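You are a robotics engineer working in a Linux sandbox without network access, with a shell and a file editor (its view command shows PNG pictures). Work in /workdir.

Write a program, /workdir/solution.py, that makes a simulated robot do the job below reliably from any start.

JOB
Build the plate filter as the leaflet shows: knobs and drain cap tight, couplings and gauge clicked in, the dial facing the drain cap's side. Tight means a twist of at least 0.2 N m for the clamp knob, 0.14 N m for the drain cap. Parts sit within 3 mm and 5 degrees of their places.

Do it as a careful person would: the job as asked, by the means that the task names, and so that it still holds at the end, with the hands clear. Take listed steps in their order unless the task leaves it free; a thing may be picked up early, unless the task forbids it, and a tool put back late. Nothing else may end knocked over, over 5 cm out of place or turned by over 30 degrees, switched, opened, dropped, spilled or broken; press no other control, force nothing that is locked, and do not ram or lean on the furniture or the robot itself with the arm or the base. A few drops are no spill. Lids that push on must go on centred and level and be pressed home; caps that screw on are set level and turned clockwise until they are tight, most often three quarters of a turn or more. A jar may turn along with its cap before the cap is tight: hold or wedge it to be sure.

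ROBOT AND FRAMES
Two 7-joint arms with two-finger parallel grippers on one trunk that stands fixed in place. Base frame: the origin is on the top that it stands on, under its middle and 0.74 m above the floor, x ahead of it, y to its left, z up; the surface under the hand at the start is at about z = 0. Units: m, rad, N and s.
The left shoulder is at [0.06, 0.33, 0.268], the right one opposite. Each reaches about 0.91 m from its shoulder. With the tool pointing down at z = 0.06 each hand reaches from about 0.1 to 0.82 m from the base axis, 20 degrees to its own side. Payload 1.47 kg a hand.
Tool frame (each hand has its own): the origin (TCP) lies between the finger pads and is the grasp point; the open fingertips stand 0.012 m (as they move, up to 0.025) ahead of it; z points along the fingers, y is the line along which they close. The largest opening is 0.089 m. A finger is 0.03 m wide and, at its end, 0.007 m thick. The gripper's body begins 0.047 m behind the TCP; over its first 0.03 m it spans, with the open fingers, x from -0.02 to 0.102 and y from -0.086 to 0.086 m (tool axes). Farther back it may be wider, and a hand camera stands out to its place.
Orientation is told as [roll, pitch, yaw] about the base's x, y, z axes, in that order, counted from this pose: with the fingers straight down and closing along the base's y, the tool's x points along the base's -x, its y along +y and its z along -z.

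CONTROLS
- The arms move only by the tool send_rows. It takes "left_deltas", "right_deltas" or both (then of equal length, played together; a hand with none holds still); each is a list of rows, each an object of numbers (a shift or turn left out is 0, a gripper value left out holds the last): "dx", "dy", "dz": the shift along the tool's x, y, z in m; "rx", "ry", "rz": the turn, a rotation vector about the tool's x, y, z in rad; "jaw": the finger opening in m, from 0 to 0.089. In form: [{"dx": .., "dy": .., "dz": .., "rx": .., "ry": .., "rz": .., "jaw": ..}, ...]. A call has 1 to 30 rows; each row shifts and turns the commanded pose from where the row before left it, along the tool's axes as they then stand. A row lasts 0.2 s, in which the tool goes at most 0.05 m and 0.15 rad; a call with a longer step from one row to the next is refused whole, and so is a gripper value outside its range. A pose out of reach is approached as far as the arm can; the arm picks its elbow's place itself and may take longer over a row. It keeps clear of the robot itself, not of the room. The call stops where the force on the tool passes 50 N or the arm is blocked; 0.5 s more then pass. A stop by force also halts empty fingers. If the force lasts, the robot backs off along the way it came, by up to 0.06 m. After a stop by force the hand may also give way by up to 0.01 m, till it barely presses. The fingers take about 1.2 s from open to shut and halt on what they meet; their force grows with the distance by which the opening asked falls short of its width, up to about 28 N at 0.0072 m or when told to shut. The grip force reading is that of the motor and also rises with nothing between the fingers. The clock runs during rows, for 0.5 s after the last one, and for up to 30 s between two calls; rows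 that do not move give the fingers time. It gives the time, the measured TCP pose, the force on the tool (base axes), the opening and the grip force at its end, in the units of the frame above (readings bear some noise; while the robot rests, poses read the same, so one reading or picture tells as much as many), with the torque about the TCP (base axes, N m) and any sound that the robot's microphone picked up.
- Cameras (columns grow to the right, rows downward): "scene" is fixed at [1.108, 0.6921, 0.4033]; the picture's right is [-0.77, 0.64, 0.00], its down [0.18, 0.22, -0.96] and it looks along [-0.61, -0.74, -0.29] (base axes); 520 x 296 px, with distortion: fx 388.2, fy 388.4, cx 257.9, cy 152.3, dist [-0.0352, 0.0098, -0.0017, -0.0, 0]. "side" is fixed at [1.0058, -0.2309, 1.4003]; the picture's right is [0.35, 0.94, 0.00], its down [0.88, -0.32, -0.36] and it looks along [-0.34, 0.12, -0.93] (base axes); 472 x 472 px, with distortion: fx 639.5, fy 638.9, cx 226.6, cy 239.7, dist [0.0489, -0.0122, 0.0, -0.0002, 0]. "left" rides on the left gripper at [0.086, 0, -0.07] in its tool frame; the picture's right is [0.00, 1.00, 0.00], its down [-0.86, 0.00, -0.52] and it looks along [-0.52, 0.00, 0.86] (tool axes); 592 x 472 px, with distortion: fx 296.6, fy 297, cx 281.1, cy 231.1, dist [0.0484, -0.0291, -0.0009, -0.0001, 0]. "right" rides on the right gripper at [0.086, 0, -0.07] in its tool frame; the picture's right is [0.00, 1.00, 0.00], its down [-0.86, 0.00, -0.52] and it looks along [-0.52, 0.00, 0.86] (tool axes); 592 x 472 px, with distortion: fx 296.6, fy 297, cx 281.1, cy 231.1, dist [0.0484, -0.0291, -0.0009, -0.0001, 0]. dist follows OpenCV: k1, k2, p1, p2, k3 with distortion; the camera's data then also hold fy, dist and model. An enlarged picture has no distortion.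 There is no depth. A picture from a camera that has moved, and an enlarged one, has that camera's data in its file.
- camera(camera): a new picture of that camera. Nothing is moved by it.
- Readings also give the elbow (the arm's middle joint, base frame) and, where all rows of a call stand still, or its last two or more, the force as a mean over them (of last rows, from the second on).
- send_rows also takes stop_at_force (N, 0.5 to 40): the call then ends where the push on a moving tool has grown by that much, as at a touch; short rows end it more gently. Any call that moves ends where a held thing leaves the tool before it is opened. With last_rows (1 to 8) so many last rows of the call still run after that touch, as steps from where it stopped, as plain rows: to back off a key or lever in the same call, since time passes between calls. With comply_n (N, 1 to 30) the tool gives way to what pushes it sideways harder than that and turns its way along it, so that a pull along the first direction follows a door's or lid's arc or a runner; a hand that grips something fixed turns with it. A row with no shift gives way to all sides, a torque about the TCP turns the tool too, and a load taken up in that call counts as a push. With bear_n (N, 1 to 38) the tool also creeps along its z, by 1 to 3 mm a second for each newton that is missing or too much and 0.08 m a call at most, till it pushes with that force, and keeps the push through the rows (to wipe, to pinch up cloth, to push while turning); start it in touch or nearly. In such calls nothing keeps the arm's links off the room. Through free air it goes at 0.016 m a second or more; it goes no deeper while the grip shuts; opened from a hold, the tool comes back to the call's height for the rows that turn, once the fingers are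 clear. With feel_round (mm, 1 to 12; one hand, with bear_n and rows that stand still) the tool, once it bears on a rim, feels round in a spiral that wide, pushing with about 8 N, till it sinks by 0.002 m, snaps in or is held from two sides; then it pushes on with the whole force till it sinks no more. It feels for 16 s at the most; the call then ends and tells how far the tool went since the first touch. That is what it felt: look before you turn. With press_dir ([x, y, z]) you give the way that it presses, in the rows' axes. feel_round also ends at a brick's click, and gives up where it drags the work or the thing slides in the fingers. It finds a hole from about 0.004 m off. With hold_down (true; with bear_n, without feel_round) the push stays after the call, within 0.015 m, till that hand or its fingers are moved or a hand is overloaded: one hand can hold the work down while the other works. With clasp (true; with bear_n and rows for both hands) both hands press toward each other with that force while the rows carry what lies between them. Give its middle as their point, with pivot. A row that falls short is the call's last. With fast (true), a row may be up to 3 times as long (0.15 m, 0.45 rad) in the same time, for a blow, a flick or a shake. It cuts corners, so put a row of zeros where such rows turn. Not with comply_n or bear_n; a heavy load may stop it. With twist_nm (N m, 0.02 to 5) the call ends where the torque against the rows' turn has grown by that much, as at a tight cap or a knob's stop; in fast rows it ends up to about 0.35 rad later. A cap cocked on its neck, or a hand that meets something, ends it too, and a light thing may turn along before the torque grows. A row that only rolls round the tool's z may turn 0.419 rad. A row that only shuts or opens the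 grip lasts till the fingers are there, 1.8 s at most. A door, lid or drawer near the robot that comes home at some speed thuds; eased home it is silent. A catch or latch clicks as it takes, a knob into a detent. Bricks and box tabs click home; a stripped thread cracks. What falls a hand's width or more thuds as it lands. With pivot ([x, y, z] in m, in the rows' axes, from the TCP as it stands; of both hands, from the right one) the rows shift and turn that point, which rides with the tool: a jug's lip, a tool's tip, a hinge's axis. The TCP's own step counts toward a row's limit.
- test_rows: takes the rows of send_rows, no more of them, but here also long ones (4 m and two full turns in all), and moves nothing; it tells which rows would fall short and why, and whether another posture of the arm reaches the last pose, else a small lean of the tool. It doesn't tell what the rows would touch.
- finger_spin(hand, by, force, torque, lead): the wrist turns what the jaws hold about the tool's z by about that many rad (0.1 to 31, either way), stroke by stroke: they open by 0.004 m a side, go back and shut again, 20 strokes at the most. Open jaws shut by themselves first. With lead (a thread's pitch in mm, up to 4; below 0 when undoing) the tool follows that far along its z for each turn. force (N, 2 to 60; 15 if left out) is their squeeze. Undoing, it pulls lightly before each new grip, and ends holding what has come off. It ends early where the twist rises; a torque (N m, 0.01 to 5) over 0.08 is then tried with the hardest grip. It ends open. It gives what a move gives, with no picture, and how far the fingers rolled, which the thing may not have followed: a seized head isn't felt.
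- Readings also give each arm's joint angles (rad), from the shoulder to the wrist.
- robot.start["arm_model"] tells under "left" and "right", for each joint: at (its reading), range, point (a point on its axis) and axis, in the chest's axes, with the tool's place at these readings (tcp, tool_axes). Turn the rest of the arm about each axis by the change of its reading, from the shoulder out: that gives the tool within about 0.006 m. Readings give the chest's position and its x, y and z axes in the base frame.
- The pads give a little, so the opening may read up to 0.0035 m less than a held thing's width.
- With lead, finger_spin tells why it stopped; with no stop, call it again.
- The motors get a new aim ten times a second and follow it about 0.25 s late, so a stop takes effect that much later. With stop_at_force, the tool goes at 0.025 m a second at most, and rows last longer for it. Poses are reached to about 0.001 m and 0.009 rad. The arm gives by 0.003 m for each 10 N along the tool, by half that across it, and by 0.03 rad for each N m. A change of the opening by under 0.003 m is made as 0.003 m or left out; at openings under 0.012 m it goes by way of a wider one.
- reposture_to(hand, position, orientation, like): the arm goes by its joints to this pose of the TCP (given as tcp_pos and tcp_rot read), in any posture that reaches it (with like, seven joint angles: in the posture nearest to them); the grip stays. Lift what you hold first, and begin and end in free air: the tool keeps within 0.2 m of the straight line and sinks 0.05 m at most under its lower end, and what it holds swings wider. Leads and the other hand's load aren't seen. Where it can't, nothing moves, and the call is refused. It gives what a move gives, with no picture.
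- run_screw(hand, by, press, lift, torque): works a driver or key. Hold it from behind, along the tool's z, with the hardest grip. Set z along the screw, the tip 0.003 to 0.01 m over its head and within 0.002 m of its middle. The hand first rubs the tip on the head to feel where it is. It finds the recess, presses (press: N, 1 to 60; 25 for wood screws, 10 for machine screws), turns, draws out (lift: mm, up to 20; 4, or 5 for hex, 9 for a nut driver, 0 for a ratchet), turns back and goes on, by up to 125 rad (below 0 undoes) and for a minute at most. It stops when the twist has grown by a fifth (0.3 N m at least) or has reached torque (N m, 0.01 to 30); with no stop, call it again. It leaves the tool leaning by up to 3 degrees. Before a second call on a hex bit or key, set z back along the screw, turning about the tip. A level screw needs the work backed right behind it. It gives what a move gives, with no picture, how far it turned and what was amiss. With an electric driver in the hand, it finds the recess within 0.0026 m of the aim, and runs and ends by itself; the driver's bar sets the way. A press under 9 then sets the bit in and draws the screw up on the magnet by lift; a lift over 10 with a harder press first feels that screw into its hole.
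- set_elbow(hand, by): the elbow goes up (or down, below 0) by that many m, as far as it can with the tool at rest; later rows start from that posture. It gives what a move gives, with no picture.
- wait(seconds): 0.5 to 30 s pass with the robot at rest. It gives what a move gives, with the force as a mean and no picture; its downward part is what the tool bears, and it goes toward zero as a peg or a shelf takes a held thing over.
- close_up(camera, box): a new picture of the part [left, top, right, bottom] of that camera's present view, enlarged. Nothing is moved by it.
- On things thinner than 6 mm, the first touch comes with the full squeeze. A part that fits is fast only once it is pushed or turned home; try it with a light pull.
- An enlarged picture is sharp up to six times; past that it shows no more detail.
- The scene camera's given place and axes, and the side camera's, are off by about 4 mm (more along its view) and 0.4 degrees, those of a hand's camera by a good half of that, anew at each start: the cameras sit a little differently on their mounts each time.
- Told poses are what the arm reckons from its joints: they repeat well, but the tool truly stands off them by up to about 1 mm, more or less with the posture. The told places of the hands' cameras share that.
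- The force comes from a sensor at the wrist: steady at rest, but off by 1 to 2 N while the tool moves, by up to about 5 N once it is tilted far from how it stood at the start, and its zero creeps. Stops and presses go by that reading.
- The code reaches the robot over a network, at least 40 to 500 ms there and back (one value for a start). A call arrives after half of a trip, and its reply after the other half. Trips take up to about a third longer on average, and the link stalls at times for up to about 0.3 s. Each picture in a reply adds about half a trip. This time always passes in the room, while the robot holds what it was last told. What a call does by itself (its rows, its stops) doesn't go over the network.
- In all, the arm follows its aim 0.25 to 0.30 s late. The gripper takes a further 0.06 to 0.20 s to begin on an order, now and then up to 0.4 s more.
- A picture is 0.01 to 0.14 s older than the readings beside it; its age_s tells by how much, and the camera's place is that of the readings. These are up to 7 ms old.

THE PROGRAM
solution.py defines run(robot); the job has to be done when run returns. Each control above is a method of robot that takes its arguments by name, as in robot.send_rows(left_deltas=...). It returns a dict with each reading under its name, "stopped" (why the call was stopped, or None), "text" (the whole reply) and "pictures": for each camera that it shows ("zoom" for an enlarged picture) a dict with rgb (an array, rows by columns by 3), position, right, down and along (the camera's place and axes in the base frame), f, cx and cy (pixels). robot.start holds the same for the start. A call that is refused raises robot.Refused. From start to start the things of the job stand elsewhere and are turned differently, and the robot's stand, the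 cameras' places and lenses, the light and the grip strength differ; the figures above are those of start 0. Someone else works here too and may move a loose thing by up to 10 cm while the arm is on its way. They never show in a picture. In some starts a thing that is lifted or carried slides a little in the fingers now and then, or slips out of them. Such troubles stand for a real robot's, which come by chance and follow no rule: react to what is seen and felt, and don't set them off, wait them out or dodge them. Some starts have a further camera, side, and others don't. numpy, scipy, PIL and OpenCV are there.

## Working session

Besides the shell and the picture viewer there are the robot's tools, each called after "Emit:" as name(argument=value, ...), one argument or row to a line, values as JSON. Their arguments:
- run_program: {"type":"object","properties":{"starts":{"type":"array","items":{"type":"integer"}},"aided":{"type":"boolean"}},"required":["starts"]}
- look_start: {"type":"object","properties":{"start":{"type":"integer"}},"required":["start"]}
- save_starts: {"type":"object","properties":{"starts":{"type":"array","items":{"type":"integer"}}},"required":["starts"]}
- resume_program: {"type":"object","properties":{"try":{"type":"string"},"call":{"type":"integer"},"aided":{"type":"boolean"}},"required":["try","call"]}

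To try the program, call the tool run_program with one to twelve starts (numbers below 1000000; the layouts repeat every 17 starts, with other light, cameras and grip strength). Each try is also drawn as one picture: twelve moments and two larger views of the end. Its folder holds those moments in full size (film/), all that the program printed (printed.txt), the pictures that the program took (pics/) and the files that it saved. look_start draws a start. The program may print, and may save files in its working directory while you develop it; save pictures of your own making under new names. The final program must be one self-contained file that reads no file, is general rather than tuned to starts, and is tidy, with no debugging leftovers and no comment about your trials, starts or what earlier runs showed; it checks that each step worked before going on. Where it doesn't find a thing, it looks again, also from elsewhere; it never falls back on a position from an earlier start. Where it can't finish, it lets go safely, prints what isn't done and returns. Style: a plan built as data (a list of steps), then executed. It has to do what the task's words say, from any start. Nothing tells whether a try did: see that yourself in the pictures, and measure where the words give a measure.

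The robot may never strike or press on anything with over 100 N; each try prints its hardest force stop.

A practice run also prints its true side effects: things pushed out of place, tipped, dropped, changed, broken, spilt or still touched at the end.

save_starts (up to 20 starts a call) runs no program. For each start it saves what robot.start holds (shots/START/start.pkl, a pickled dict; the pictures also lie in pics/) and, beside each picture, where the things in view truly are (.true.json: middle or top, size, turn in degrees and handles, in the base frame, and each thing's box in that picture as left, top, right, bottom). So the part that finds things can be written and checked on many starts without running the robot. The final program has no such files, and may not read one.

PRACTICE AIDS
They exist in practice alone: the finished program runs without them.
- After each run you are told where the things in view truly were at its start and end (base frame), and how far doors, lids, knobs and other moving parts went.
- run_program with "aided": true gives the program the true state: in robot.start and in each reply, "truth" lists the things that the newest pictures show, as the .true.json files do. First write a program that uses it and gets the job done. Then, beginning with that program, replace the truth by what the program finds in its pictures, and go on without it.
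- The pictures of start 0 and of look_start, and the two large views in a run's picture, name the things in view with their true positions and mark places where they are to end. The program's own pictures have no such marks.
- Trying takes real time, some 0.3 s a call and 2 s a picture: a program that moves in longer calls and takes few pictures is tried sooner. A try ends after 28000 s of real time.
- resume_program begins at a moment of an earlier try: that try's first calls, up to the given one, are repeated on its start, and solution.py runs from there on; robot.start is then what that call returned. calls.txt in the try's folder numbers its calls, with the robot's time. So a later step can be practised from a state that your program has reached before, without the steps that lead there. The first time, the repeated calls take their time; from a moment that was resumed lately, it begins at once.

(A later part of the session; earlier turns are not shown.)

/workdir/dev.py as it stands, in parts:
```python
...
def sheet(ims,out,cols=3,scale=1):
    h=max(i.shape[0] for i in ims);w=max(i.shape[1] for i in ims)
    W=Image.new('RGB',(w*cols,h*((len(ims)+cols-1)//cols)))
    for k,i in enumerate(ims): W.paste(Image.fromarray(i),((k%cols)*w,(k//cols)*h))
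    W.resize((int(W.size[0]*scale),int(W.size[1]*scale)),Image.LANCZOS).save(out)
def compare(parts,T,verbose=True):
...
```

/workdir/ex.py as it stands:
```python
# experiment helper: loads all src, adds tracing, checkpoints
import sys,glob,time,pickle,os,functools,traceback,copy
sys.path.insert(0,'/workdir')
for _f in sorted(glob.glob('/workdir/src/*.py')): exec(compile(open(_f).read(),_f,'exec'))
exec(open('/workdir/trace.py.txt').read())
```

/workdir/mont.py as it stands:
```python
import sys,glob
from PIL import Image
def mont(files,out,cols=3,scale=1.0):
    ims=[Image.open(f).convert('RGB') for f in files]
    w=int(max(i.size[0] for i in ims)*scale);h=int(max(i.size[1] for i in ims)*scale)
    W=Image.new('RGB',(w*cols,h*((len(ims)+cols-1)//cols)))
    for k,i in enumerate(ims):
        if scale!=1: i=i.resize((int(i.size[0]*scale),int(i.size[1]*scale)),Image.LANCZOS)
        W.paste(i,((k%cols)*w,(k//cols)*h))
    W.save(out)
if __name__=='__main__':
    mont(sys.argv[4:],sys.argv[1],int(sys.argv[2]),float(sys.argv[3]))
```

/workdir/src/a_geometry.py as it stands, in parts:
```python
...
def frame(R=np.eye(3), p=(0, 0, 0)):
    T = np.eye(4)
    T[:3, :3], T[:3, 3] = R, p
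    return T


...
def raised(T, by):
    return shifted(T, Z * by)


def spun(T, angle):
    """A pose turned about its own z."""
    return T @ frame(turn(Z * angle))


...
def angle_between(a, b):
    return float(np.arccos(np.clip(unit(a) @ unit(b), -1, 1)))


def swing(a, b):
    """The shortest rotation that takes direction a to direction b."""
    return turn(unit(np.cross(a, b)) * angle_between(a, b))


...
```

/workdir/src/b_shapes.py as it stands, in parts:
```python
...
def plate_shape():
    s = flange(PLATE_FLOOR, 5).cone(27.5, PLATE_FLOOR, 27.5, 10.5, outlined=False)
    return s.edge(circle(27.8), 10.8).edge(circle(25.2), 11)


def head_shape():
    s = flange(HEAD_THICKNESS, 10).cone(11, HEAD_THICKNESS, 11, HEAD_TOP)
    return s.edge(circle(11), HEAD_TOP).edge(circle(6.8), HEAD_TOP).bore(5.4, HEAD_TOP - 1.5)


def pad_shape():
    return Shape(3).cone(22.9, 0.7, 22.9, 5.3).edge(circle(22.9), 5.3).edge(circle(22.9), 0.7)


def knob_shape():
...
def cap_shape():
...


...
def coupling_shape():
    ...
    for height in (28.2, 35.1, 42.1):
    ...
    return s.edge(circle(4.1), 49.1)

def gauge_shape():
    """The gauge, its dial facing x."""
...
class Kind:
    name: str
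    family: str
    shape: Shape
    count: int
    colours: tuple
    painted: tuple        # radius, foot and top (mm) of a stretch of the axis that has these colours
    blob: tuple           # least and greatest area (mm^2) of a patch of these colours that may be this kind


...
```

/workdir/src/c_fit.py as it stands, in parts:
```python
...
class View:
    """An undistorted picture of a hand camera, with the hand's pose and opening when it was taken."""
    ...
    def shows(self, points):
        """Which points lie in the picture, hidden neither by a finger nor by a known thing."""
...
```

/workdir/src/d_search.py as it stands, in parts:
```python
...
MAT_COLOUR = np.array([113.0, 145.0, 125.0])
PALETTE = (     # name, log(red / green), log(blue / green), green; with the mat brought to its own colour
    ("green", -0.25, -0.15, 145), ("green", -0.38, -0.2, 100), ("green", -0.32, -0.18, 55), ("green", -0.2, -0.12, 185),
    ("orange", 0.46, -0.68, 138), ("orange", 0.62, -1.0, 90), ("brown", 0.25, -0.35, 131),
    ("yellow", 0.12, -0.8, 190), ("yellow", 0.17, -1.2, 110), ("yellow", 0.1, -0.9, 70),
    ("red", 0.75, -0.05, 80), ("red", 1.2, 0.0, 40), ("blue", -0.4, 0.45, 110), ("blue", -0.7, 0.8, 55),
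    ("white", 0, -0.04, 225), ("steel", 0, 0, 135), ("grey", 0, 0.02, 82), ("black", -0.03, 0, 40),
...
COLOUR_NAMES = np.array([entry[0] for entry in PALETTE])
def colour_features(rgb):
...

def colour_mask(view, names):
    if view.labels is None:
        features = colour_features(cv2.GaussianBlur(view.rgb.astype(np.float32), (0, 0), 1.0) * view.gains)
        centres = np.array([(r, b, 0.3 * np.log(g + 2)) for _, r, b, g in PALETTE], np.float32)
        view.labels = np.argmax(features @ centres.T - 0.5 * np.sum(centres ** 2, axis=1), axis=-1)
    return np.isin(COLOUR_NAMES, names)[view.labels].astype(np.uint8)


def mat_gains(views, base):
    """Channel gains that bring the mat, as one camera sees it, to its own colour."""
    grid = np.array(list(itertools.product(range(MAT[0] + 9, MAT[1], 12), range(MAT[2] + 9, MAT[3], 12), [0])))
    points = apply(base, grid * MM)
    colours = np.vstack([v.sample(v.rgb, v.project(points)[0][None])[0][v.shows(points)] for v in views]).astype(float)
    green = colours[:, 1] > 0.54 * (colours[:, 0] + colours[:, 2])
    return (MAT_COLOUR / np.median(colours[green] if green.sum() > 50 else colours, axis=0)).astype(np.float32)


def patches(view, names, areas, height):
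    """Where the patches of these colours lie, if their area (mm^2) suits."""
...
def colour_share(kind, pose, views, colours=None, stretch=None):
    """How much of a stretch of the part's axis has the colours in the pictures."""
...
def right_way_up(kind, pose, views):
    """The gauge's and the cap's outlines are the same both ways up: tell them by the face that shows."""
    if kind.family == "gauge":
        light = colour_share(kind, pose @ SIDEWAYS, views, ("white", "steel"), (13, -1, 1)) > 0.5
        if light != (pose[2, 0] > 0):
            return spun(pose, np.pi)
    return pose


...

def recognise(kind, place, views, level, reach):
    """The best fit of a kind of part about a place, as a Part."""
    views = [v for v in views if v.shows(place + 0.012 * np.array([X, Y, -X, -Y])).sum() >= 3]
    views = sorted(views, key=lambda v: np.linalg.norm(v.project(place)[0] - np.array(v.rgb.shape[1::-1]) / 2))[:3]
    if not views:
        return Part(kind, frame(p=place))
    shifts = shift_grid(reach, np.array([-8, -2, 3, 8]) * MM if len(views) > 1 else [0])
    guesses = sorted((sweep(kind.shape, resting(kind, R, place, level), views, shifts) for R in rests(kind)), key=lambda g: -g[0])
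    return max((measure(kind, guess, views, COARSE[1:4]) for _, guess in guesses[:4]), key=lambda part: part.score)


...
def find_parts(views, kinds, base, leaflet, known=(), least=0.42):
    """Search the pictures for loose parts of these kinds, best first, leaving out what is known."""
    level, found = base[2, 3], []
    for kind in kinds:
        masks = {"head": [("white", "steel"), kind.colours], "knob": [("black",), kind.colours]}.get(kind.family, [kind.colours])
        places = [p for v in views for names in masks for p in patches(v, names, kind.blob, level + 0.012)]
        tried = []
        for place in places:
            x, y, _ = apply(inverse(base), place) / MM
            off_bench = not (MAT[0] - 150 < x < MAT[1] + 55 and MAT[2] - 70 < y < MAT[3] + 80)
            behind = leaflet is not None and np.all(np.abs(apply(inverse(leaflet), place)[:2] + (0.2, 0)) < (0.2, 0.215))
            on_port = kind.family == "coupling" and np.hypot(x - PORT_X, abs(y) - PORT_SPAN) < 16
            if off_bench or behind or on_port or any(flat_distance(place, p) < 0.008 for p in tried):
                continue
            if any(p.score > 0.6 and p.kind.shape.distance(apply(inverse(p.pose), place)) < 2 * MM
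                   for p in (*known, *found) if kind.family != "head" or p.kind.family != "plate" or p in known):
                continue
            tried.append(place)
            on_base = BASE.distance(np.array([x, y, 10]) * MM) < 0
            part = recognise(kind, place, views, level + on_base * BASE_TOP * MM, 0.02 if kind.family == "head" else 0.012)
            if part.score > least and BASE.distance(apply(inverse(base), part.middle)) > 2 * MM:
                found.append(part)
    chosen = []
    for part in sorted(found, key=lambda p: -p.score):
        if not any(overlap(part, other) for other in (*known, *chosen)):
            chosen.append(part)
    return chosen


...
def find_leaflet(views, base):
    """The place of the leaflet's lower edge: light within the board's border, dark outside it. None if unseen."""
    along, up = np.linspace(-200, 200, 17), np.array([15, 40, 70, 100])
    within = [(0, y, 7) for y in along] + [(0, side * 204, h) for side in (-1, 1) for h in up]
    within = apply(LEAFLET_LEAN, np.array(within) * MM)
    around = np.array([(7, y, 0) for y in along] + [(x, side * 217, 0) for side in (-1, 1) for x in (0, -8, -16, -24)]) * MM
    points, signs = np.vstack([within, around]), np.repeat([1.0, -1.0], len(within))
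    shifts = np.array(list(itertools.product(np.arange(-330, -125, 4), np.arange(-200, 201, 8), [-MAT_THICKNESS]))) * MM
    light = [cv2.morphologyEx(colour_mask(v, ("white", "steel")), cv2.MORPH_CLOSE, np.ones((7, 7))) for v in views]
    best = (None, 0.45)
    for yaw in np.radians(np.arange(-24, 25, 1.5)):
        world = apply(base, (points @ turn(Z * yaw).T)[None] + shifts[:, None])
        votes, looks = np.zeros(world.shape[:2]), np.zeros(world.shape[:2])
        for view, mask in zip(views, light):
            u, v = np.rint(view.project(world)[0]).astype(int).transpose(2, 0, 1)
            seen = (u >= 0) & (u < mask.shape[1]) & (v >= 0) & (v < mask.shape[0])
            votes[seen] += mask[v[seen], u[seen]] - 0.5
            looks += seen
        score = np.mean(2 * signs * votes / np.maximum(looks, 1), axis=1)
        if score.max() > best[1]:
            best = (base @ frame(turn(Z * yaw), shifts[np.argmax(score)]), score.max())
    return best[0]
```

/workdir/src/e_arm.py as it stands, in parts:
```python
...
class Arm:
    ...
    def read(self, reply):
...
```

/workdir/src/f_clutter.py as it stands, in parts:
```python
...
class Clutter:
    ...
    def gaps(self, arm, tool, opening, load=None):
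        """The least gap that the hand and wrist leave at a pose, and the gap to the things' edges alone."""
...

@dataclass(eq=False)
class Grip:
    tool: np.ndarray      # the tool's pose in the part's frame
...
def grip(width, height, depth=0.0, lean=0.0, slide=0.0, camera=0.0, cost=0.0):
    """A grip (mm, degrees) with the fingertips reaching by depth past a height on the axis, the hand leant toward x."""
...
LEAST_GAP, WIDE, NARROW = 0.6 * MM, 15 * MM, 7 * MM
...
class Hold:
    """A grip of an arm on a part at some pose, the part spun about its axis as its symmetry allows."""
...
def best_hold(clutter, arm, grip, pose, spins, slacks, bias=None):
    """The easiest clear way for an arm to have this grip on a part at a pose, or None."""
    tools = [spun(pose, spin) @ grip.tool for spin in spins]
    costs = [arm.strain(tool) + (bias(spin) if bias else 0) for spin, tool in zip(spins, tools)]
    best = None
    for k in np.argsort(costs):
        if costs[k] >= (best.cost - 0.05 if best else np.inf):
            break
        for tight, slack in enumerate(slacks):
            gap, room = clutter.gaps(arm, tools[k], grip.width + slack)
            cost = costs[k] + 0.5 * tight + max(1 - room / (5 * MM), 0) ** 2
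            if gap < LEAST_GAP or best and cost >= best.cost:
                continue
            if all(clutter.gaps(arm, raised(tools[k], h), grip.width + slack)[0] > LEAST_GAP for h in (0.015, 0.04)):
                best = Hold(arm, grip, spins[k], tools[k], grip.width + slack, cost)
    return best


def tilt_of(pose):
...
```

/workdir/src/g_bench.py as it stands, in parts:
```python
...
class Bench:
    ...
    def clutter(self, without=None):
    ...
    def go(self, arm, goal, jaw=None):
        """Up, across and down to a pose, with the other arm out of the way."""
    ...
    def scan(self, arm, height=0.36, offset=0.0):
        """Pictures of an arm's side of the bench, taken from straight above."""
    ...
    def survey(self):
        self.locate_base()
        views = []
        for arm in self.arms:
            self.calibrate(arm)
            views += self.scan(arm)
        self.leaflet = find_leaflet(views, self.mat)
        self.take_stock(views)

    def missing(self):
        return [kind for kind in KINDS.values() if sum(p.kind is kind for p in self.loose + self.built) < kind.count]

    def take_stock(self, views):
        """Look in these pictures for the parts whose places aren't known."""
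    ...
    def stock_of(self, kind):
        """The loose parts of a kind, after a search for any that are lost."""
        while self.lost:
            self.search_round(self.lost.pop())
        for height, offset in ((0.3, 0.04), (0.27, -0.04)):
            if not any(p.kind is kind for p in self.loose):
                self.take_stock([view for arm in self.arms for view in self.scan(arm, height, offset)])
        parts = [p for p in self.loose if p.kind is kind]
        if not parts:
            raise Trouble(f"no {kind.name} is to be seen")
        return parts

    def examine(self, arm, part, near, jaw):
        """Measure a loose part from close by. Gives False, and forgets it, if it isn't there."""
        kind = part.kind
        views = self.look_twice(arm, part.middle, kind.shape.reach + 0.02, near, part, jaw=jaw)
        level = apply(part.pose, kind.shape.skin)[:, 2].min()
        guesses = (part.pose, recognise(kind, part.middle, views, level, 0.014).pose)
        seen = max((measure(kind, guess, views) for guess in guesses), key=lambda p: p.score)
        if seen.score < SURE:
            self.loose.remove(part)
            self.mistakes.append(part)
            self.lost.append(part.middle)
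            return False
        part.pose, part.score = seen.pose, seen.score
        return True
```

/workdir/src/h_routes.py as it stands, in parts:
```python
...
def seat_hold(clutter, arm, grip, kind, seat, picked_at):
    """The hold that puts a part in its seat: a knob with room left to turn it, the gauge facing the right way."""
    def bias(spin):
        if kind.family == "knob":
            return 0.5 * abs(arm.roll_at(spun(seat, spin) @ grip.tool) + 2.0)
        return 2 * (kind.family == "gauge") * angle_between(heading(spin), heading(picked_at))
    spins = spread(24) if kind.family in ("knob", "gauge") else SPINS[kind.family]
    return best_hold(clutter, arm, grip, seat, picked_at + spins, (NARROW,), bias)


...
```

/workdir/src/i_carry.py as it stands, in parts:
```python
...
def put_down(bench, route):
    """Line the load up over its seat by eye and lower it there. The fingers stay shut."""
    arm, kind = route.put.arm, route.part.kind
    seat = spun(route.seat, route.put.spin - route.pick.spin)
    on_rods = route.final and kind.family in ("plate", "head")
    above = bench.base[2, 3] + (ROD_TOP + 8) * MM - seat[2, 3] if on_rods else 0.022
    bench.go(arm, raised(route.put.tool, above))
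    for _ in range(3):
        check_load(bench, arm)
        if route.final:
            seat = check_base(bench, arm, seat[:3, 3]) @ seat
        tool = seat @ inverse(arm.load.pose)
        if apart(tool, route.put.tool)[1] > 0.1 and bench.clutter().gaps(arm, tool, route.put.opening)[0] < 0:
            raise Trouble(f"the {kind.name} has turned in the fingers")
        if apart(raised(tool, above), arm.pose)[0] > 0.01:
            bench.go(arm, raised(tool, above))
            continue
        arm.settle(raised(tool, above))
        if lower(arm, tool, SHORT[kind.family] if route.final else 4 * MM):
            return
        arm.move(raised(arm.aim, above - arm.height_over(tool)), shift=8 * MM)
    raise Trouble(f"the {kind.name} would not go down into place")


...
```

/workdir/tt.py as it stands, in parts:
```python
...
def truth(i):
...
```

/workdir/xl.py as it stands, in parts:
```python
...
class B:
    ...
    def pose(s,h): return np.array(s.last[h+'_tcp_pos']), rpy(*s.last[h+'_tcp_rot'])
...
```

```bash
cd /workdir; cut -c1-900 runs/024_start0/dbg.txt; cat runs/024_start0/printed.txt; ls runs/024_start0/fits
```

```text
   0     0    0 === STEP 0 bench surveyed
   7    12   10 find_base (502.9 -80.8 10.2|t0.0 y-0.1) 0.791717680129487
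  22    25   21  calibrate 0.65 (501.4 -81.3 7.3|t0.0 y-0.2) d [-1.5 -0.5 -0.7] rot [-0.   0.  -0.1]
  22    25   22  calibrate 0.81 (499.8 -80.8 6.9|t0.1 y-0.0) d [-1.7  0.6 -0.4] rot [-0.  -0.   0.2]
  22    25   22 mount [0.4 1.8 3.9] [-0.08 -0.06 -0.  ] [1.5479 1.4646 1.506 ]
  59    55   47  calibrate 0.67 (499.5 -80.4 6.8|t0.0 y0.2) d [-0.3  0.3 -1.2] rot [0.  0.  0.2]
  59    55   47  calibrate 0.74 (499.2 -80.1 6.7|t0.1 y-0.1) d [-0.3  0.3 -0.1] rot [-0.1 -0.  -0.3]
  59    55   47 mount [-0.5  1.8 -0.9] [-0.04 -0.18  0.05] [1.3951 1.2946 1.3158]
  75    63   57 leaflet (325.1 -127.7 0.0|t0.0 y4.4) cpu2.0
  75    63   66 stock cpu9.0 fine pad 0.88 (565.2 149.2 15.3|t2.0 y-4.6); fine pad 0.82 (644.6 68.9 17.7|t1.4 y-1.8); coarse pad 0.82 (564.8 69.1 18.2|t0.9 y-2.3); feed plate 0.80 (534.5 -415.4 16.0|t1.0 y-0.1); feed plate 0.79 (534.6 -270.1 15.3|t0.1 y-0.1); fine pad 0.78 (645.4 149.0 15.3|t2.2 y2.4); feed plate 0.72 (433.7 -415.0 14.3|t2.7 y-0.3); drain plate 0.69 (635.2 -415.2 14.0|t2.5 y0.2); gauge 0.68 (413.8 323.1 15.8|t88.6 y-145.2); drain plate 0.67 (634.9 -270.2 15.2|t1.8 y-0.2); coarse pad 0.63 (645.6 229.4 16.2|t4.7 y-8.3); head 0.61 (433.9 -269.8 13.3|t0.8 y-0.2); drain cap 0.59 (590.0 287.6 9.1|t3.8 y2.9); red coupling 0.58 (662.5 -28.4 19.9|t91.0 y-236.3); blue coupling 0.55 (615.8 -59.7 17.5|t87.9 y-36.0); knob 0.51 (710.6 141.6 0.3|t3.3 y25.1) MISSING ['knob']
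  75    63   66 === STEP 1 layer 1: feed plate on the rods
  75    63   66 ROUTE feed plate (534.6 -270.1 15.3|t0.1 y-0.1) pick r(534.6 -270.1 38.4|y1.569 l-0.001,-0.001) c0.08 r-1.3 o71 put r(499.2 -80.1 60.8|y1.568 l-0.000,-0.000) c0.09 r-0.9 o63 g0.00 cpu0.1
  81    82   79 examine feed plate 0.81 (534.6 -270.0 15.5|t0.4 y-0.1) d [-0.   0.1  0.2] nv 2
  81    82   79 examine feed plate 0.81 (534.6 -270.0 15.5|t0.4 y-0.1) d [ 0. -0. -0.] nv 2
  81    82   79 ROUTE feed plate (534.6 -270.0 15.5|t0.4 y-0.1) pick r(534.5 -270.1 38.5|y1.569 l0.001,-0.006) c0.08 r-1.3 o71 put r(499.2 -80.1 60.8|y1.568 l-0.000,-0.000) c0.09 r-0.9 o63 g0.00 cpu0.0
  85    87   83 send9 {'stop_at_force': 4.5} r(534.9 -270.4 37.9|y1.568 l0.001,-0.005) r-1.50 F[-0.3  0.2  0.3] T0.0 w70.7 
  86    89   86 send1  r(534.9 -270.4 38.3|y1.568 l-0.003,-0.012) r-1.49 F[0.  0.  0.1] T-0.01 w55.9 
  90    93   92 check_load 0.78 (498.8 -79.0 141.4|t0.3 y-0.1) d [-0.2 -0.1 -0.1] rot [-0.   0.2 -0.1]
  91    93   93 check_base 0.73 (499.5 -80.1 7.6|t0.0 y-0.2) d [ 0.3  0.1 -0.4] rot [-0.  0. -0.]
  94   102  102 send30 {'stop_at_force': 3.5} r(499.9 -81.1 73.4|y1.569 l-0.005,-0.012) r-1.02 F[ 0.1 -0.1 -0.2] T0.0 w55.9 
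  95   104  105 send5 {'stop_at_force': 3.5} r(500.5 -80.8 61.3|y1.569 l-0.005,-0.012) r-1.02 F[-0.1  0.2  0.6] T0.01 w55.9 ['stopped in row 5 (right hand): FORCE']
  99   107  109 sight feed plate 0.78 (500.4 -80.3 38.7|t0.6 y-0.1) d [-0.1  0.2  0.4] nv 1
  99   107  109 === STEP 2 layer 1: coarse pad in its plate
  99   107  110 ROUTE coarse pad (564.8 69.1 18.2|t0.9 y-2.3) pick l(564.9 68.7 45.6|y-0.628 l0.015,0.001) c0.10 r0.0 o61 put l(499.5 -80.1 73.1|y1.044 l-0.000,-0.000) c0.68 r-1.9 o53 g3.00 cpu0.8
 107   118  118 examine coarse pad 0.52 (564.6 69.8 14.7|t1.2 y-8.1) d [-0.2  0.6 -3.5] nv 2
 107   118  118 examine coarse pad 0.68 (564.6 69.8 14.6|t0.9 y0.6) d [-0.   0.2 -0.3] nv 2
 107   118  119 ROUTE coarse pad (564.6 69.8 14.6|t0.9 y0.6) pick l(564.8 69.4 42.1|y-0.479 l0.014,0.007) c0.10 r-0.1 o61 put l(499.5 -80.1 73.1|y1.044 l-0.000,-0.000) c0.68 r-1.9 o53 g3.00 cpu0.3
 112   125  124 send9 {'stop_at_force': 4.5} l(564.4 70.5 41.8|y-0.482 l0.023,0.007) r0.29 F[-0.2  0.  -0.3] T0.01 w60.8 
 113   127  126 send1  l(564.4 70.7 41.9|y-0.482 l0.023,0.007) r0.29 F[-0.3 -0.1  0. ] T0.02 w45.6 
 117   132  133 check_load 0.76 (499.6 -77.8 68.0|t0.4 y-225.1) d [ 0.3 -0.2  0.9] rot [-0.2 -0.2  0. ]
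 118   132  133 check_base 0.64 (500.1 -80.4 7.2|t0.0 y-0.2) d [ 0.6 -0.3 -0.8] rot [-0. -0.  0.]
 122   138  139 send8 {'stop_at_force': 3.5} l(499.6 -80.3 73.1|y1.042 l0.004,0.016) r-1.42 F[ 0.  -0.2  0.1] T0.01 w45.6 ['stopped in row 8 (left hand): FORCE']
 126   142  143 sight coarse pad 0.86 (500.2 -80.1 46.8|t0.3 y-224.7) d [ 0.2 -0.7  0. ] nv 1
 126   142  143 === DONE
0022_calibrate.jpg
0059_calibrate.jpg
0081_examinefeed_plate.jpg
0090_check_load.jpg
0091_check_base.jpg
0099_sightfeed_plate.jpg
0107_examinecoarse_pad.jpg
0117_check_load.jpg
0118_check_base.jpg
0126_sightcoarse_pad.jpg
```

```bash
cd /workdir; cat >> dev.py <<'EOF'
def load_stock(f):
    ds,base,lf=pickle.load(open(f,'rb')); V=[]
    for d in ds:
        v=View.__new__(View); vars(v).update(d); v.tones=cv2.GaussianBlur(np.sqrt(v.rgb.astype(np.float32)+4),(0,0),0.9); v.in_the_way=[(BASE,base)]; V.append(v)
    return V,base,lf
COL=dict(green=(0,120,0),orange=(255,128,0),brown=(130,80,30),yellow=(255,255,0),red=(255,0,0),blue=(0,0,255),white=(255,255,255),steel=(170,170,170),grey=(90,90,90),black=(0,0,0))
def labels(v):
    colour_mask(v,('red',)); return np.array([COL[n] for n in COLOUR_NAMES],np.uint8)[v.labels]
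EOF
python -c "
exec(open('dev.py').read())
V,base,lf=load_stock('runs/024_start0/stock0075.pkl')
sheet([v.rgb for v in V],'v/a.png',4,0.7); sheet([labels(v) for v in V],'v/b.png',4,0.5)
print([v.eye.round(2) for v in V[::2]])"; cd runs/024_start0/fits; python ../../../mont.py /workdir/v/c.png 2 0.7 0081* 0107* 0090* 0091* 0117* 0118*
```

```text
[array([0.53, 0.07, 0.36]), array([0.53, 0.19, 0.36]), array([0.53, 0.33, 0.36]), array([ 0.53, -0.06,  0.37]), array([ 0.53, -0.19,  0.37]), array([ 0.53, -0.32,  0.37]), array([ 0.53, -0.45,  0.37])]
```

View /workdir/v/a.png

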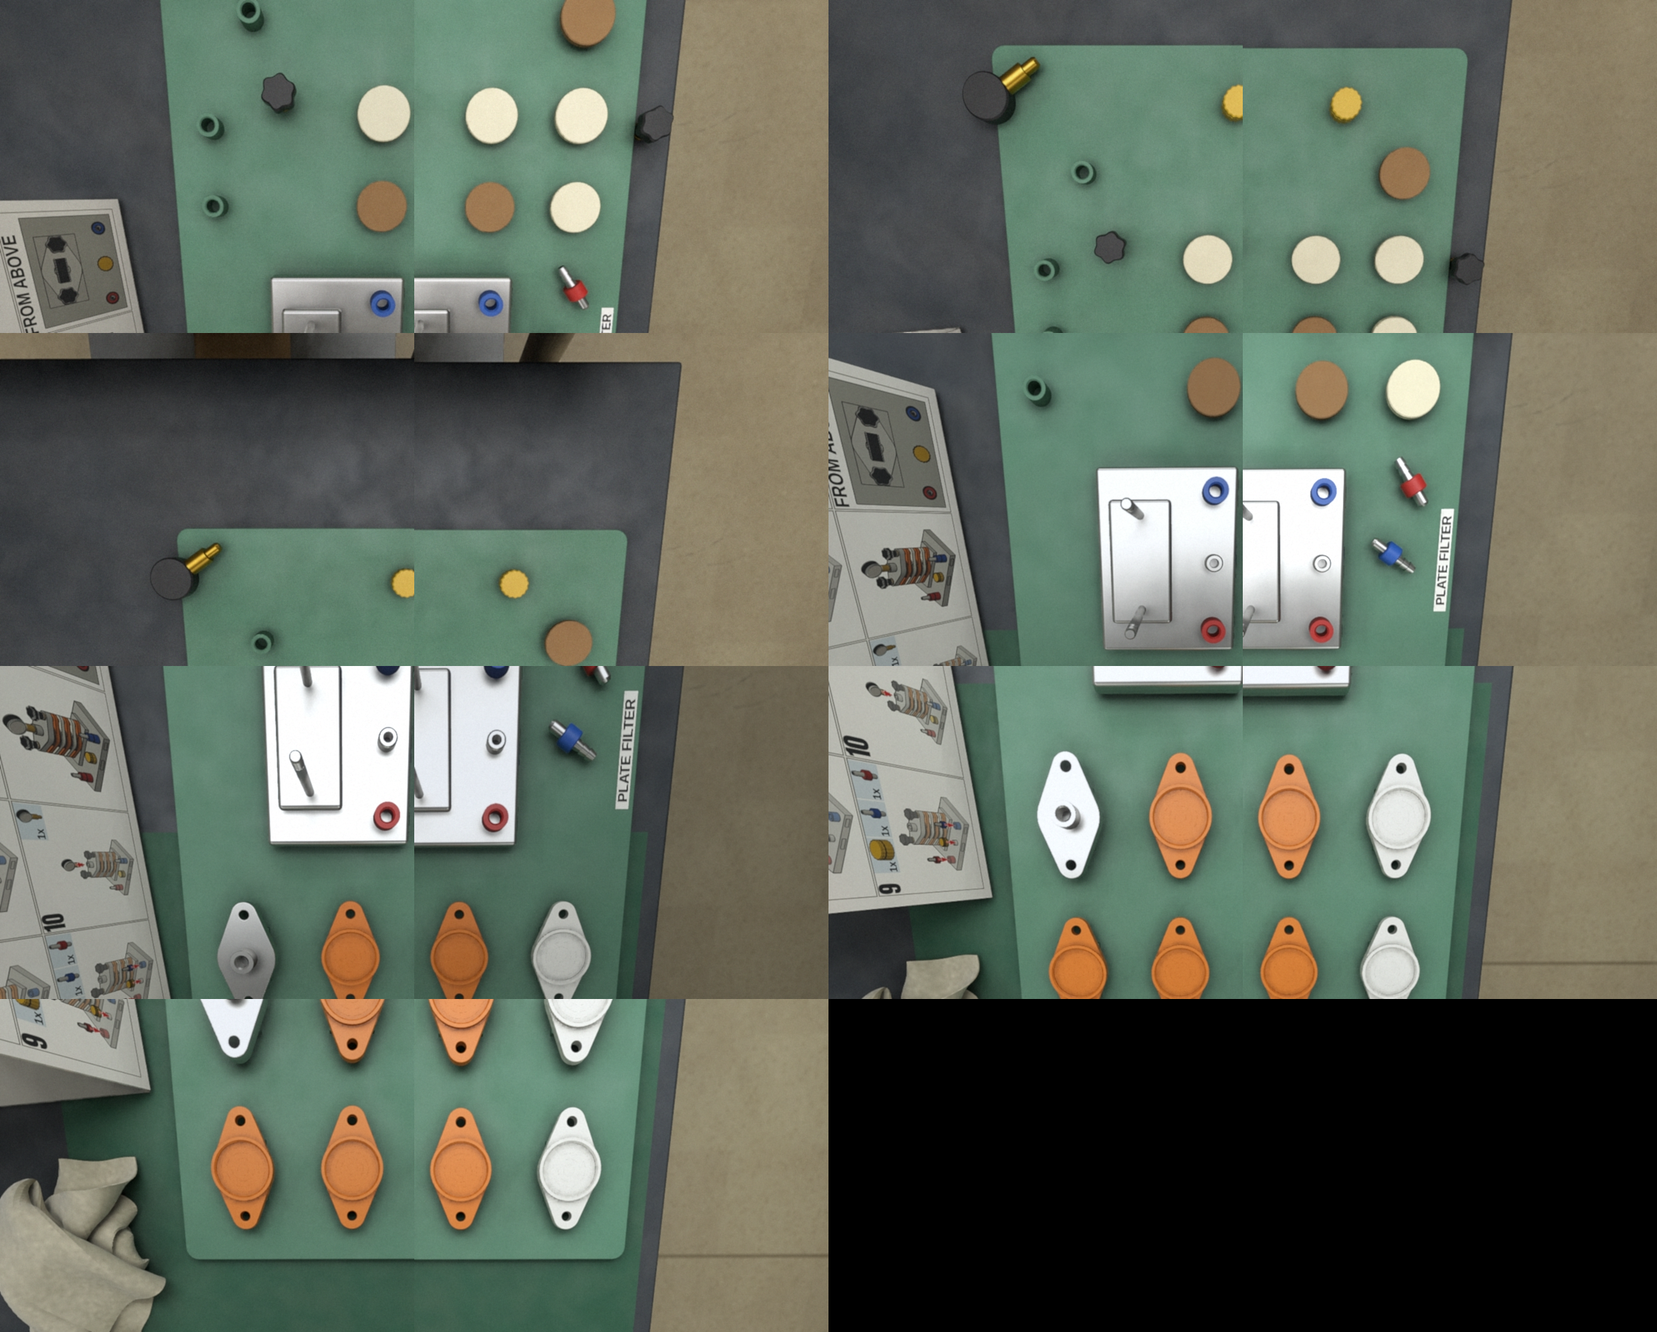

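View /workdir/v/c.png

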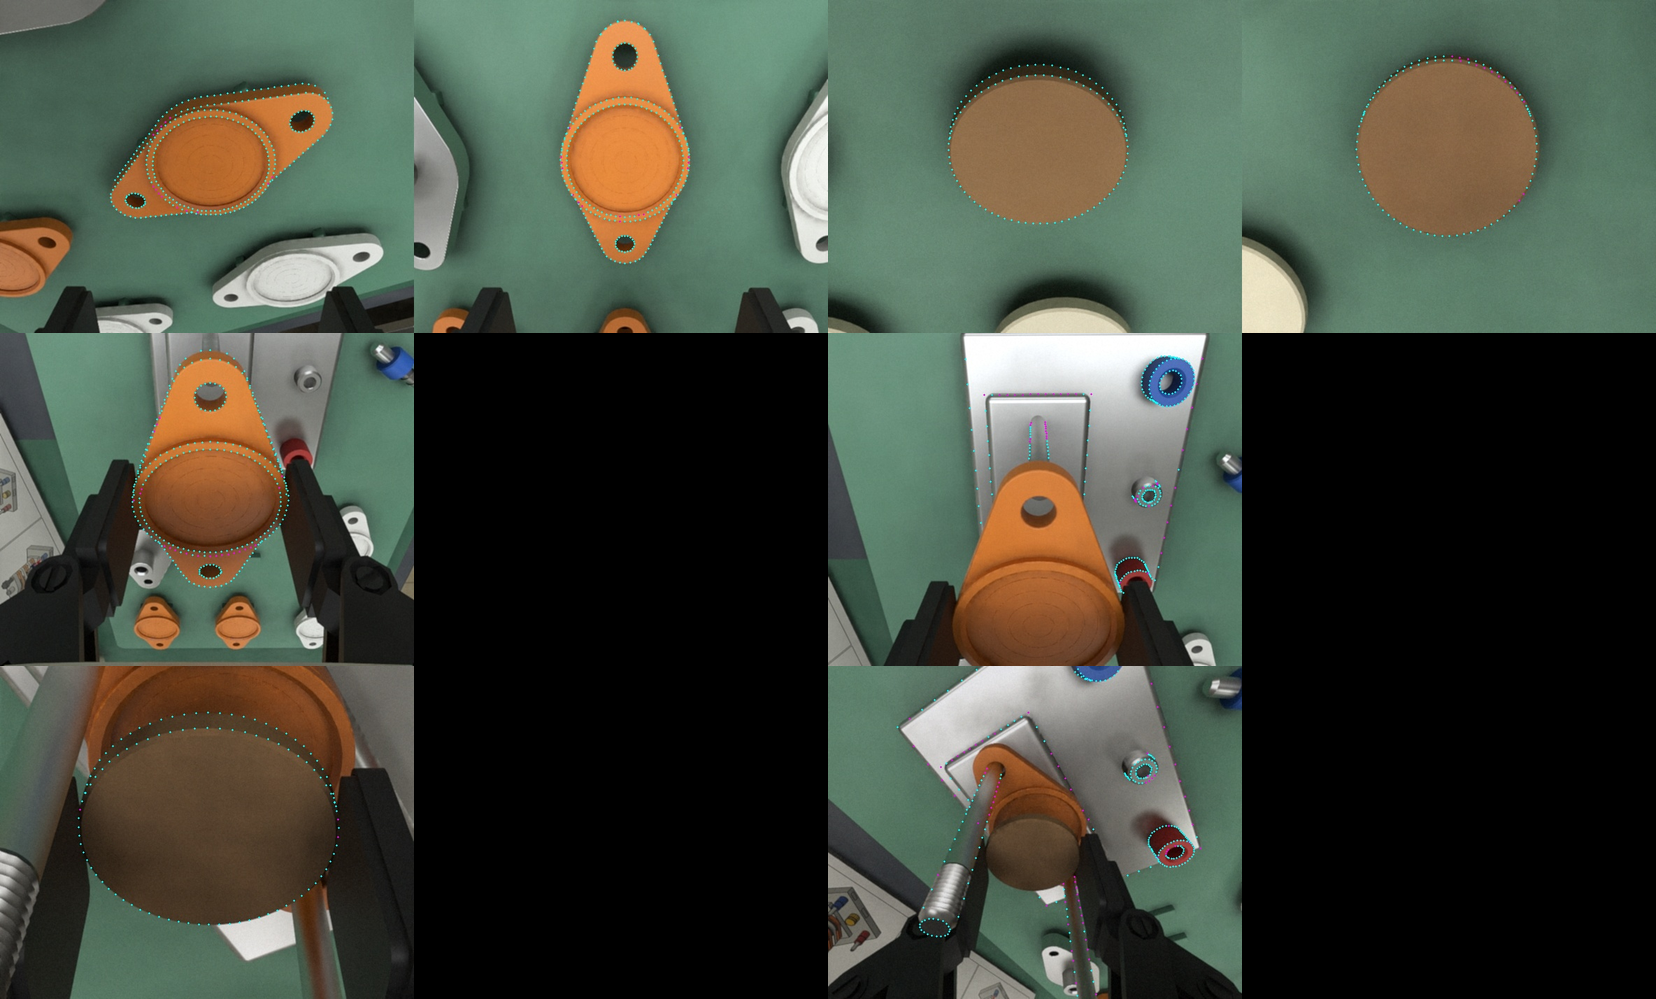

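```bash
cd /workdir; python -c "
exec(open('dev.py').read())
np.set_printoptions(precision=3,suppress=True)
V,base,lf=load_stock('runs/024_start0/stock0075.pkl')
k=KINDS['knob']
for v in V:
    print([patches(v,n,k.blob,0.02).round(3).tolist() for n in (('black',),k.colours)])
for pl in ([.475,.163,.02],[.709,.142,.015]):
    p=recognise(k,np.array(pl),V,0.008,0.012); print(p.score,p.pose[:3,3],tilt_of(p.pose))
    vs=[v for v in V if v.shows(np.array([pl])).all()]
    print(colour_share(k,p.pose,vs),len(vs))
"
```

```text
[[[0.259, 0.034, 0.02], [0.261, 0.008, 0.02], [0.263, -0.016, 0.02]], [[0.475, 0.159, 0.02], [0.3, 0.049, 0.02], [0.259, 0.034, 0.02], [0.261, 0.008, 0.02], [0.263, -0.017, 0.02]]]
[[[0.702, 0.131, 0.02]], [[0.706, 0.131, 0.02], [0.697, 0.016, 0.02], [0.704, -0.033, 0.02]]]
[[[0.379, 0.28, 0.02]], [[0.448, 0.359, 0.02], [0.434, 0.338, 0.02], [0.301, 0.207, 0.02], [0.332, 0.18, 0.02], [0.367, 0.16, 0.02], [0.472, 0.16, 0.02]]]
[[[0.702, 0.145, 0.02]], [[0.598, 0.338, 0.02], [0.519, 0.337, 0.02], [0.698, 0.26, 0.02]]]
[[], [[0.446, 0.357, 0.02], [0.421, 0.366, 0.02], [0.52, 0.344, 0.02]]]
[[], [[0.604, 0.343, 0.02], [0.519, 0.342, 0.02], [0.697, 0.332, 0.02], [0.699, 0.254, 0.02]]]
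[[[0.333, -0.043, 0.02], [0.259, 0.049, 0.02], [0.262, 0.024, 0.02], [0.264, -0.001, 0.02]], [[0.259, 0.05, 0.02], [0.3, 0.052, 0.02], [0.261, 0.024, 0.02], [0.263, -0.001, 0.02], [0.588, -0.111, 0.02], [0.261, -0.07, 0.02], [0.301, -0.082, 0.02], [0.315, -0.088, 0.02], [0.238, -0.082, 0.02], [0.258, -0.095, 0.02]]]
[[], []]
[[[0.336, -0.081, 0.02]], [[0.261, -0.053, 0.02], [0.238, -0.057, 0.02], [0.258, -0.076, 0.02], [0.301, -0.077, 0.02], [0.315, -0.089, 0.02], [0.247, -0.234, 0.02], [0.427, -0.273, 0.02], [0.441, -0.278, 0.02], [0.288, -0.281, 0.02], [0.315, -0.281, 0.02], [0.28, -0.306, 0.02]]]
[[], [[0.588, -0.083, 0.02], [0.53, -0.165, 0.02]]]
[[[0.255, -0.419, 0.02]], [[0.347, -0.153, 0.02], [0.248, -0.205, 0.02], [0.258, -0.332, 0.02], [0.323, -0.434, 0.02]]]
[[], [[0.7, -0.152, 0.02]]]
[[], [[0.258, -0.306, 0.02], [0.311, -0.462, 0.02], [0.234, -0.435, 0.02], [0.192, -0.558, 0.02]]]
[[], []]
0.3675607930925263 [0.474 0.162 0.007] 0.04448987253335812
0.36308904764642247 2
0.5050018125001703 [0.71  0.142 0.   ] 0.05442554975905847
0.5798242773436306 2
```

View /workdir/v/b.png

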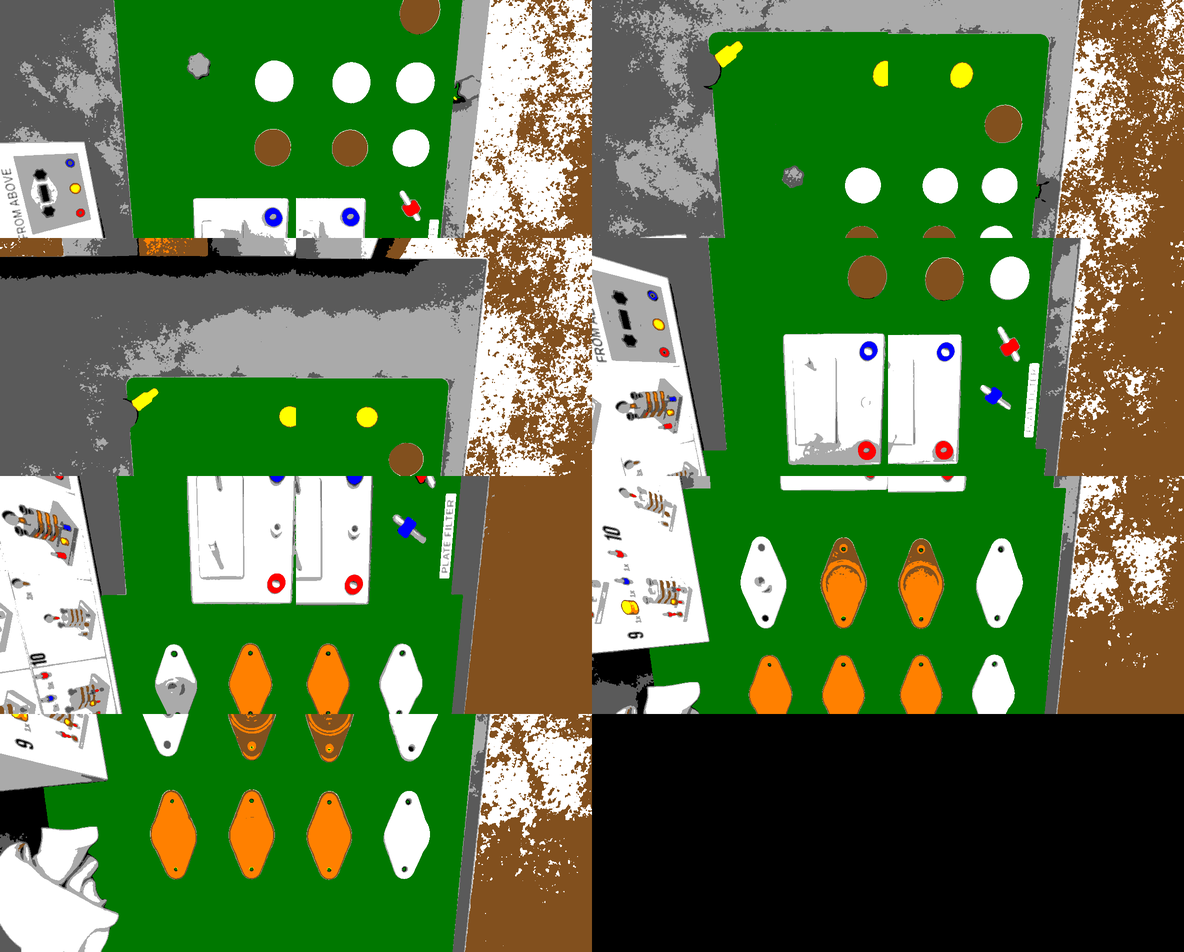

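```bash
cd /workdir; python - <<'EOF'
p='src/b_shapes.py'; s=open(p).read()
a=s.index("    colours: tuple\n"); b=s.index("@dataclass(eq=False)\nclass Part")
s=s[:a]+'''    colours: tuple        # what it may look like, in the light and in the shade
    cues: tuple           # sets of colours whose patches lead to it
    painted: tuple        # radius, foot and top (mm) of a stretch of the axis that has its colours
    blob: tuple           # least and greatest area (mm^2) of a patch that may be this kind


PLATE, PAD, COUPLING = plate_shape(), pad_shape(), coupling_shape()
LIGHT, DARK, AMBER = ("white", "steel"), ("grey", "black"), ("orange", "brown")
KINDS = {k.name: k for k in (
    Kind("feed plate", "plate", PLATE, 3, AMBER, (AMBER,), (22, 8, 9), (900, 9000)),
    Kind("drain plate", "plate", PLATE, 2, LIGHT, (LIGHT,), (22, 8, 9), (900, 9000)),
    Kind("coarse pad", "pad", PAD, 2, ("brown",), (("brown",),), (20, 5, 6), (500, 5000)),
    Kind("fine pad", "pad", PAD, 3, LIGHT, (("white",), LIGHT), (20, 5, 6), (500, 5000)),
    Kind("head", "head", head_shape(), 1, LIGHT + DARK, (LIGHT, LIGHT + DARK), (24, 13, 14), (900, 9000)),
    Kind("knob", "knob", knob_shape(), 2, DARK + ("steel",), (DARK + ("steel",), ("shade",)), (11, 20, 30), (40, 1900)),
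    Kind("drain cap", "cap", cap_shape(), 1, ("yellow",), (("yellow",),), (11, 5, 16), (200, 1600)),
    Kind("red coupling", "coupling", COUPLING, 1, ("red",), (("red",),), (8.5, 16, 26), (70, 900)),
    Kind("blue coupling", "coupling", COUPLING, 1, ("blue",), (("blue",),), (8.5, 16, 26), (70, 900)),
    Kind("gauge", "gauge", gauge_shape(), 1, ("yellow",), (("yellow",),), (5, 15, 30), (80, 900)),
)}


'''+s[b:]
open(p,'w').write(s)
p='src/d_search.py'; s=open(p).read()
a=s.index("def colour_mask"); b=s.index("def mat_gains")
s=s[:a]+'''def balanced(view):
    """The picture with its camera's colour cast taken out, and its own exposure if the mat shows in it."""
    rgb = cv2.GaussianBlur(view.rgb.astype(np.float32), (0, 0), 1.0) * view.gains
    sample = rgb[::4, ::4].reshape(-1, 3)
    mat = np.linalg.norm((colour_features(sample) - colour_features(MAT_COLOUR))[:, :2], axis=1) < 0.07
    return rgb * (MAT_COLOUR[1] / np.percentile(sample[mat, 1], 60) if mat.mean() > 0.04 else 1)


def shade_mask(view):
    """Small spots that are much darker than a dark ground, as round a black thing on the bench top."""
    grey = cv2.GaussianBlur(view.rgb.mean(axis=2).astype(np.float32), (0, 0), 1.5)
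    size = int(0.012 * view.f / view.eye[2]) | 1
    ground = cv2.morphologyEx(grey, cv2.MORPH_CLOSE, np.ones((size, size)))
    spots = ((grey < 0.72 * ground) & (colour_mask(view, DARK) > 0)).astype(np.uint8)
    return cv2.morphologyEx(spots, cv2.MORPH_CLOSE, np.ones((size, size)))


def colour_mask(view, names):
    if names == ("shade",):
        return shade_mask(view)
    if view.labels is None:
        centres = np.array([(r, b, 0.3 * np.log(g + 2)) for _, r, b, g in PALETTE], np.float32)
        view.labels = np.argmax(colour_features(balanced(view)) @ centres.T - 0.5 * np.sum(centres ** 2, axis=1), axis=-1)
    return np.isin(COLOUR_NAMES, names)[view.labels].astype(np.uint8)


'''+s[b:]
s=s.replace('''        masks = {"head": [("white", "steel"), kind.colours], "knob": [("black",), kind.colours]}.get(kind.family, [kind.colours])
        places = [p for v in views for names in masks for p in patches(v, names, kind.blob, level + 0.012)]''','''        places = [p for names in kind.cues for v in views for p in patches(v, names, kind.blob, level + 0.012)]''')
s=s.replace('''0.02 if kind.family == "head" else 0.012)''','''0.02 if kind.family in ("head", "knob") else 0.012)''')
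s=s.replace('("white", "steel"), (13','LIGHT, (13').replace('colour_mask(v, ("white", "steel"))','colour_mask(v, LIGHT)')
s=s.replace('''def recognise(kind, place''','''def levelled(pose):
    """A pose that is upright but for the error of measuring, made quite upright."""
    return frame(swing(pose[:3, 2], Z) @ pose[:3, :3], pose[:3, 3]) if angle_between(pose[:3, 2], Z) < 0.035 else pose


def recognise(kind, place''')
open(p,'w').write(s)
p='src/f_clutter.py'; s=open(p).read()
a=s.index("        for tight, slack in enumerate(slacks):"); b=s.index("    return best\n")
s=s[:a]+'''        for tight, slack in enumerate(slacks):
            cost = costs[k] + 0.5 * tight
            for height, ample in ((0, 5 * MM), (0.015, 14 * MM), (0.04, 14 * MM)):
                gap, room = clutter.gaps(arm, raised(tools[k], height), grip.width + slack)
                cost += max(1 - room / ample, 0) ** 2
                if gap < LEAST_GAP or best and cost >= best.cost:
                    break
            else:
                best = Hold(arm, grip, spins[k], tools[k], grip.width + slack, cost)
'''+s[b:]
open(p,'w').write(s)
p='src/h_routes.py'; s=open(p).read()
s=s.replace('''    return best_hold(clutter, arm, grip, seat, picked_at + spins, (NARROW,), bias)''','''    return best_hold(clutter, arm, grip, raised(seat, LET_GO_ABOVE.get(kind.family, 0)), picked_at + spins, (NARROW,), bias)''')
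s=s.replace('''@dataclass(eq=False)
class Route:''','''LET_GO_ABOVE = {"pad": 2.6 * MM, "coupling": 6 * MM, "gauge": 4 * MM}      # the fingers needn't fit lower than this


@dataclass(eq=False)
class Route:''')
open(p,'w').write(s)
p='src/g_bench.py'; s=open(p).read()
s=s.replace("        part.pose, part.score = seen.pose, seen.score\n","        part.pose, part.score = levelled(seen.pose), seen.score\n")
s=s.replace('''        self.take_stock(views)

    def missing''','''        self.take_stock(views)
        if self.missing():
            self.take_stock([view for arm in self.arms[::-1] for view in self.scan(arm, 0.3, 0.04)])

    def missing''')
s=s.replace("for height, offset in ((0.3, 0.04), (0.27, -0.04)):","for height, offset in ((0.33, 0.0), (0.27, -0.04)):")
open(p,'w').write(s)
p='src/i_carry.py'; s=open(p).read()
s=s.replace("    bench.go(arm, raised(route.put.tool, above))\n","    bench.go(arm, raised(spun(route.seat, route.put.spin) @ route.put.grip.tool, above))\n")
open(p,'w').write(s)
EOF
cat > t1.py <<'EOF'
exec(open('dev.py').read())
np.set_printoptions(precision=3,suppress=True)
for f in sys.argv[1:]:
    V,base,lf=load_stock(f); n=int(f.split('start')[1].split('/')[0])
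    t=time.time();P=find_parts(V,KINDS.values(),base,lf);print(f,'%.1fs'%(time.time()-t))
    compare(P,truth(n%17),verbose=len(sys.argv)<4)
EOF
python t1.py runs/024_start0/stock0075.pkl
```

```text
runs/024_start0/stock0075.pkl 9.1s
   knob 0.61 e2 t+3; knob 0.53 e1 t+3; coarse 0.82 e2 t+1; coarse 0.64 e1 t+5; drain  0.62 e2 t+12; drain  0.69 e2 t+2; drain  0.67 e1 t+2; feed p 0.71 e2 t+3; feed p 0.80 e1 t+1; feed p 0.79 e1 t+0; head 0.61 e2 t+1; fine p 0.88 e1 t+2; fine p 0.82 e2 t+1; fine p 0.78 e1 t+2; red co 0.58 e2 t+1; blue c 0.55 e1 t-2
   [('extra', 'gauge', [0.377, 0.297, 0.017], 0.68, 89)]
```

```bash
cd /workdir; python - <<'EOF'
import pickle,numpy as np
st=pickle.load(open('runs/024_start0/step03.pkl','rb'))
T=np.eye(4);T[:3,3]=(0.475,0.163,0.008);c,s=np.cos(0.3),np.sin(0.3);T[:2,:2]=[[c,-s],[s,c]]
st['loose'].append(('knob',T,0.6)); pickle.dump(st,open('runs/024_start0/step03.pkl','wb')); print(st['calls'])
EOF
cat > solution.py <<'EOF'
exec(open('/workdir/ex.py').read())
def run(robot):
    drive(robot,range(3,18),'024_start0/step03.pkl')
EOF
tail -3 runs/024_start0/calls.txt | cut -c1-200
```

```text
126
124 140.2 s send_rows
125 141.6 s send_rows
126 141.7 s close_up
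```

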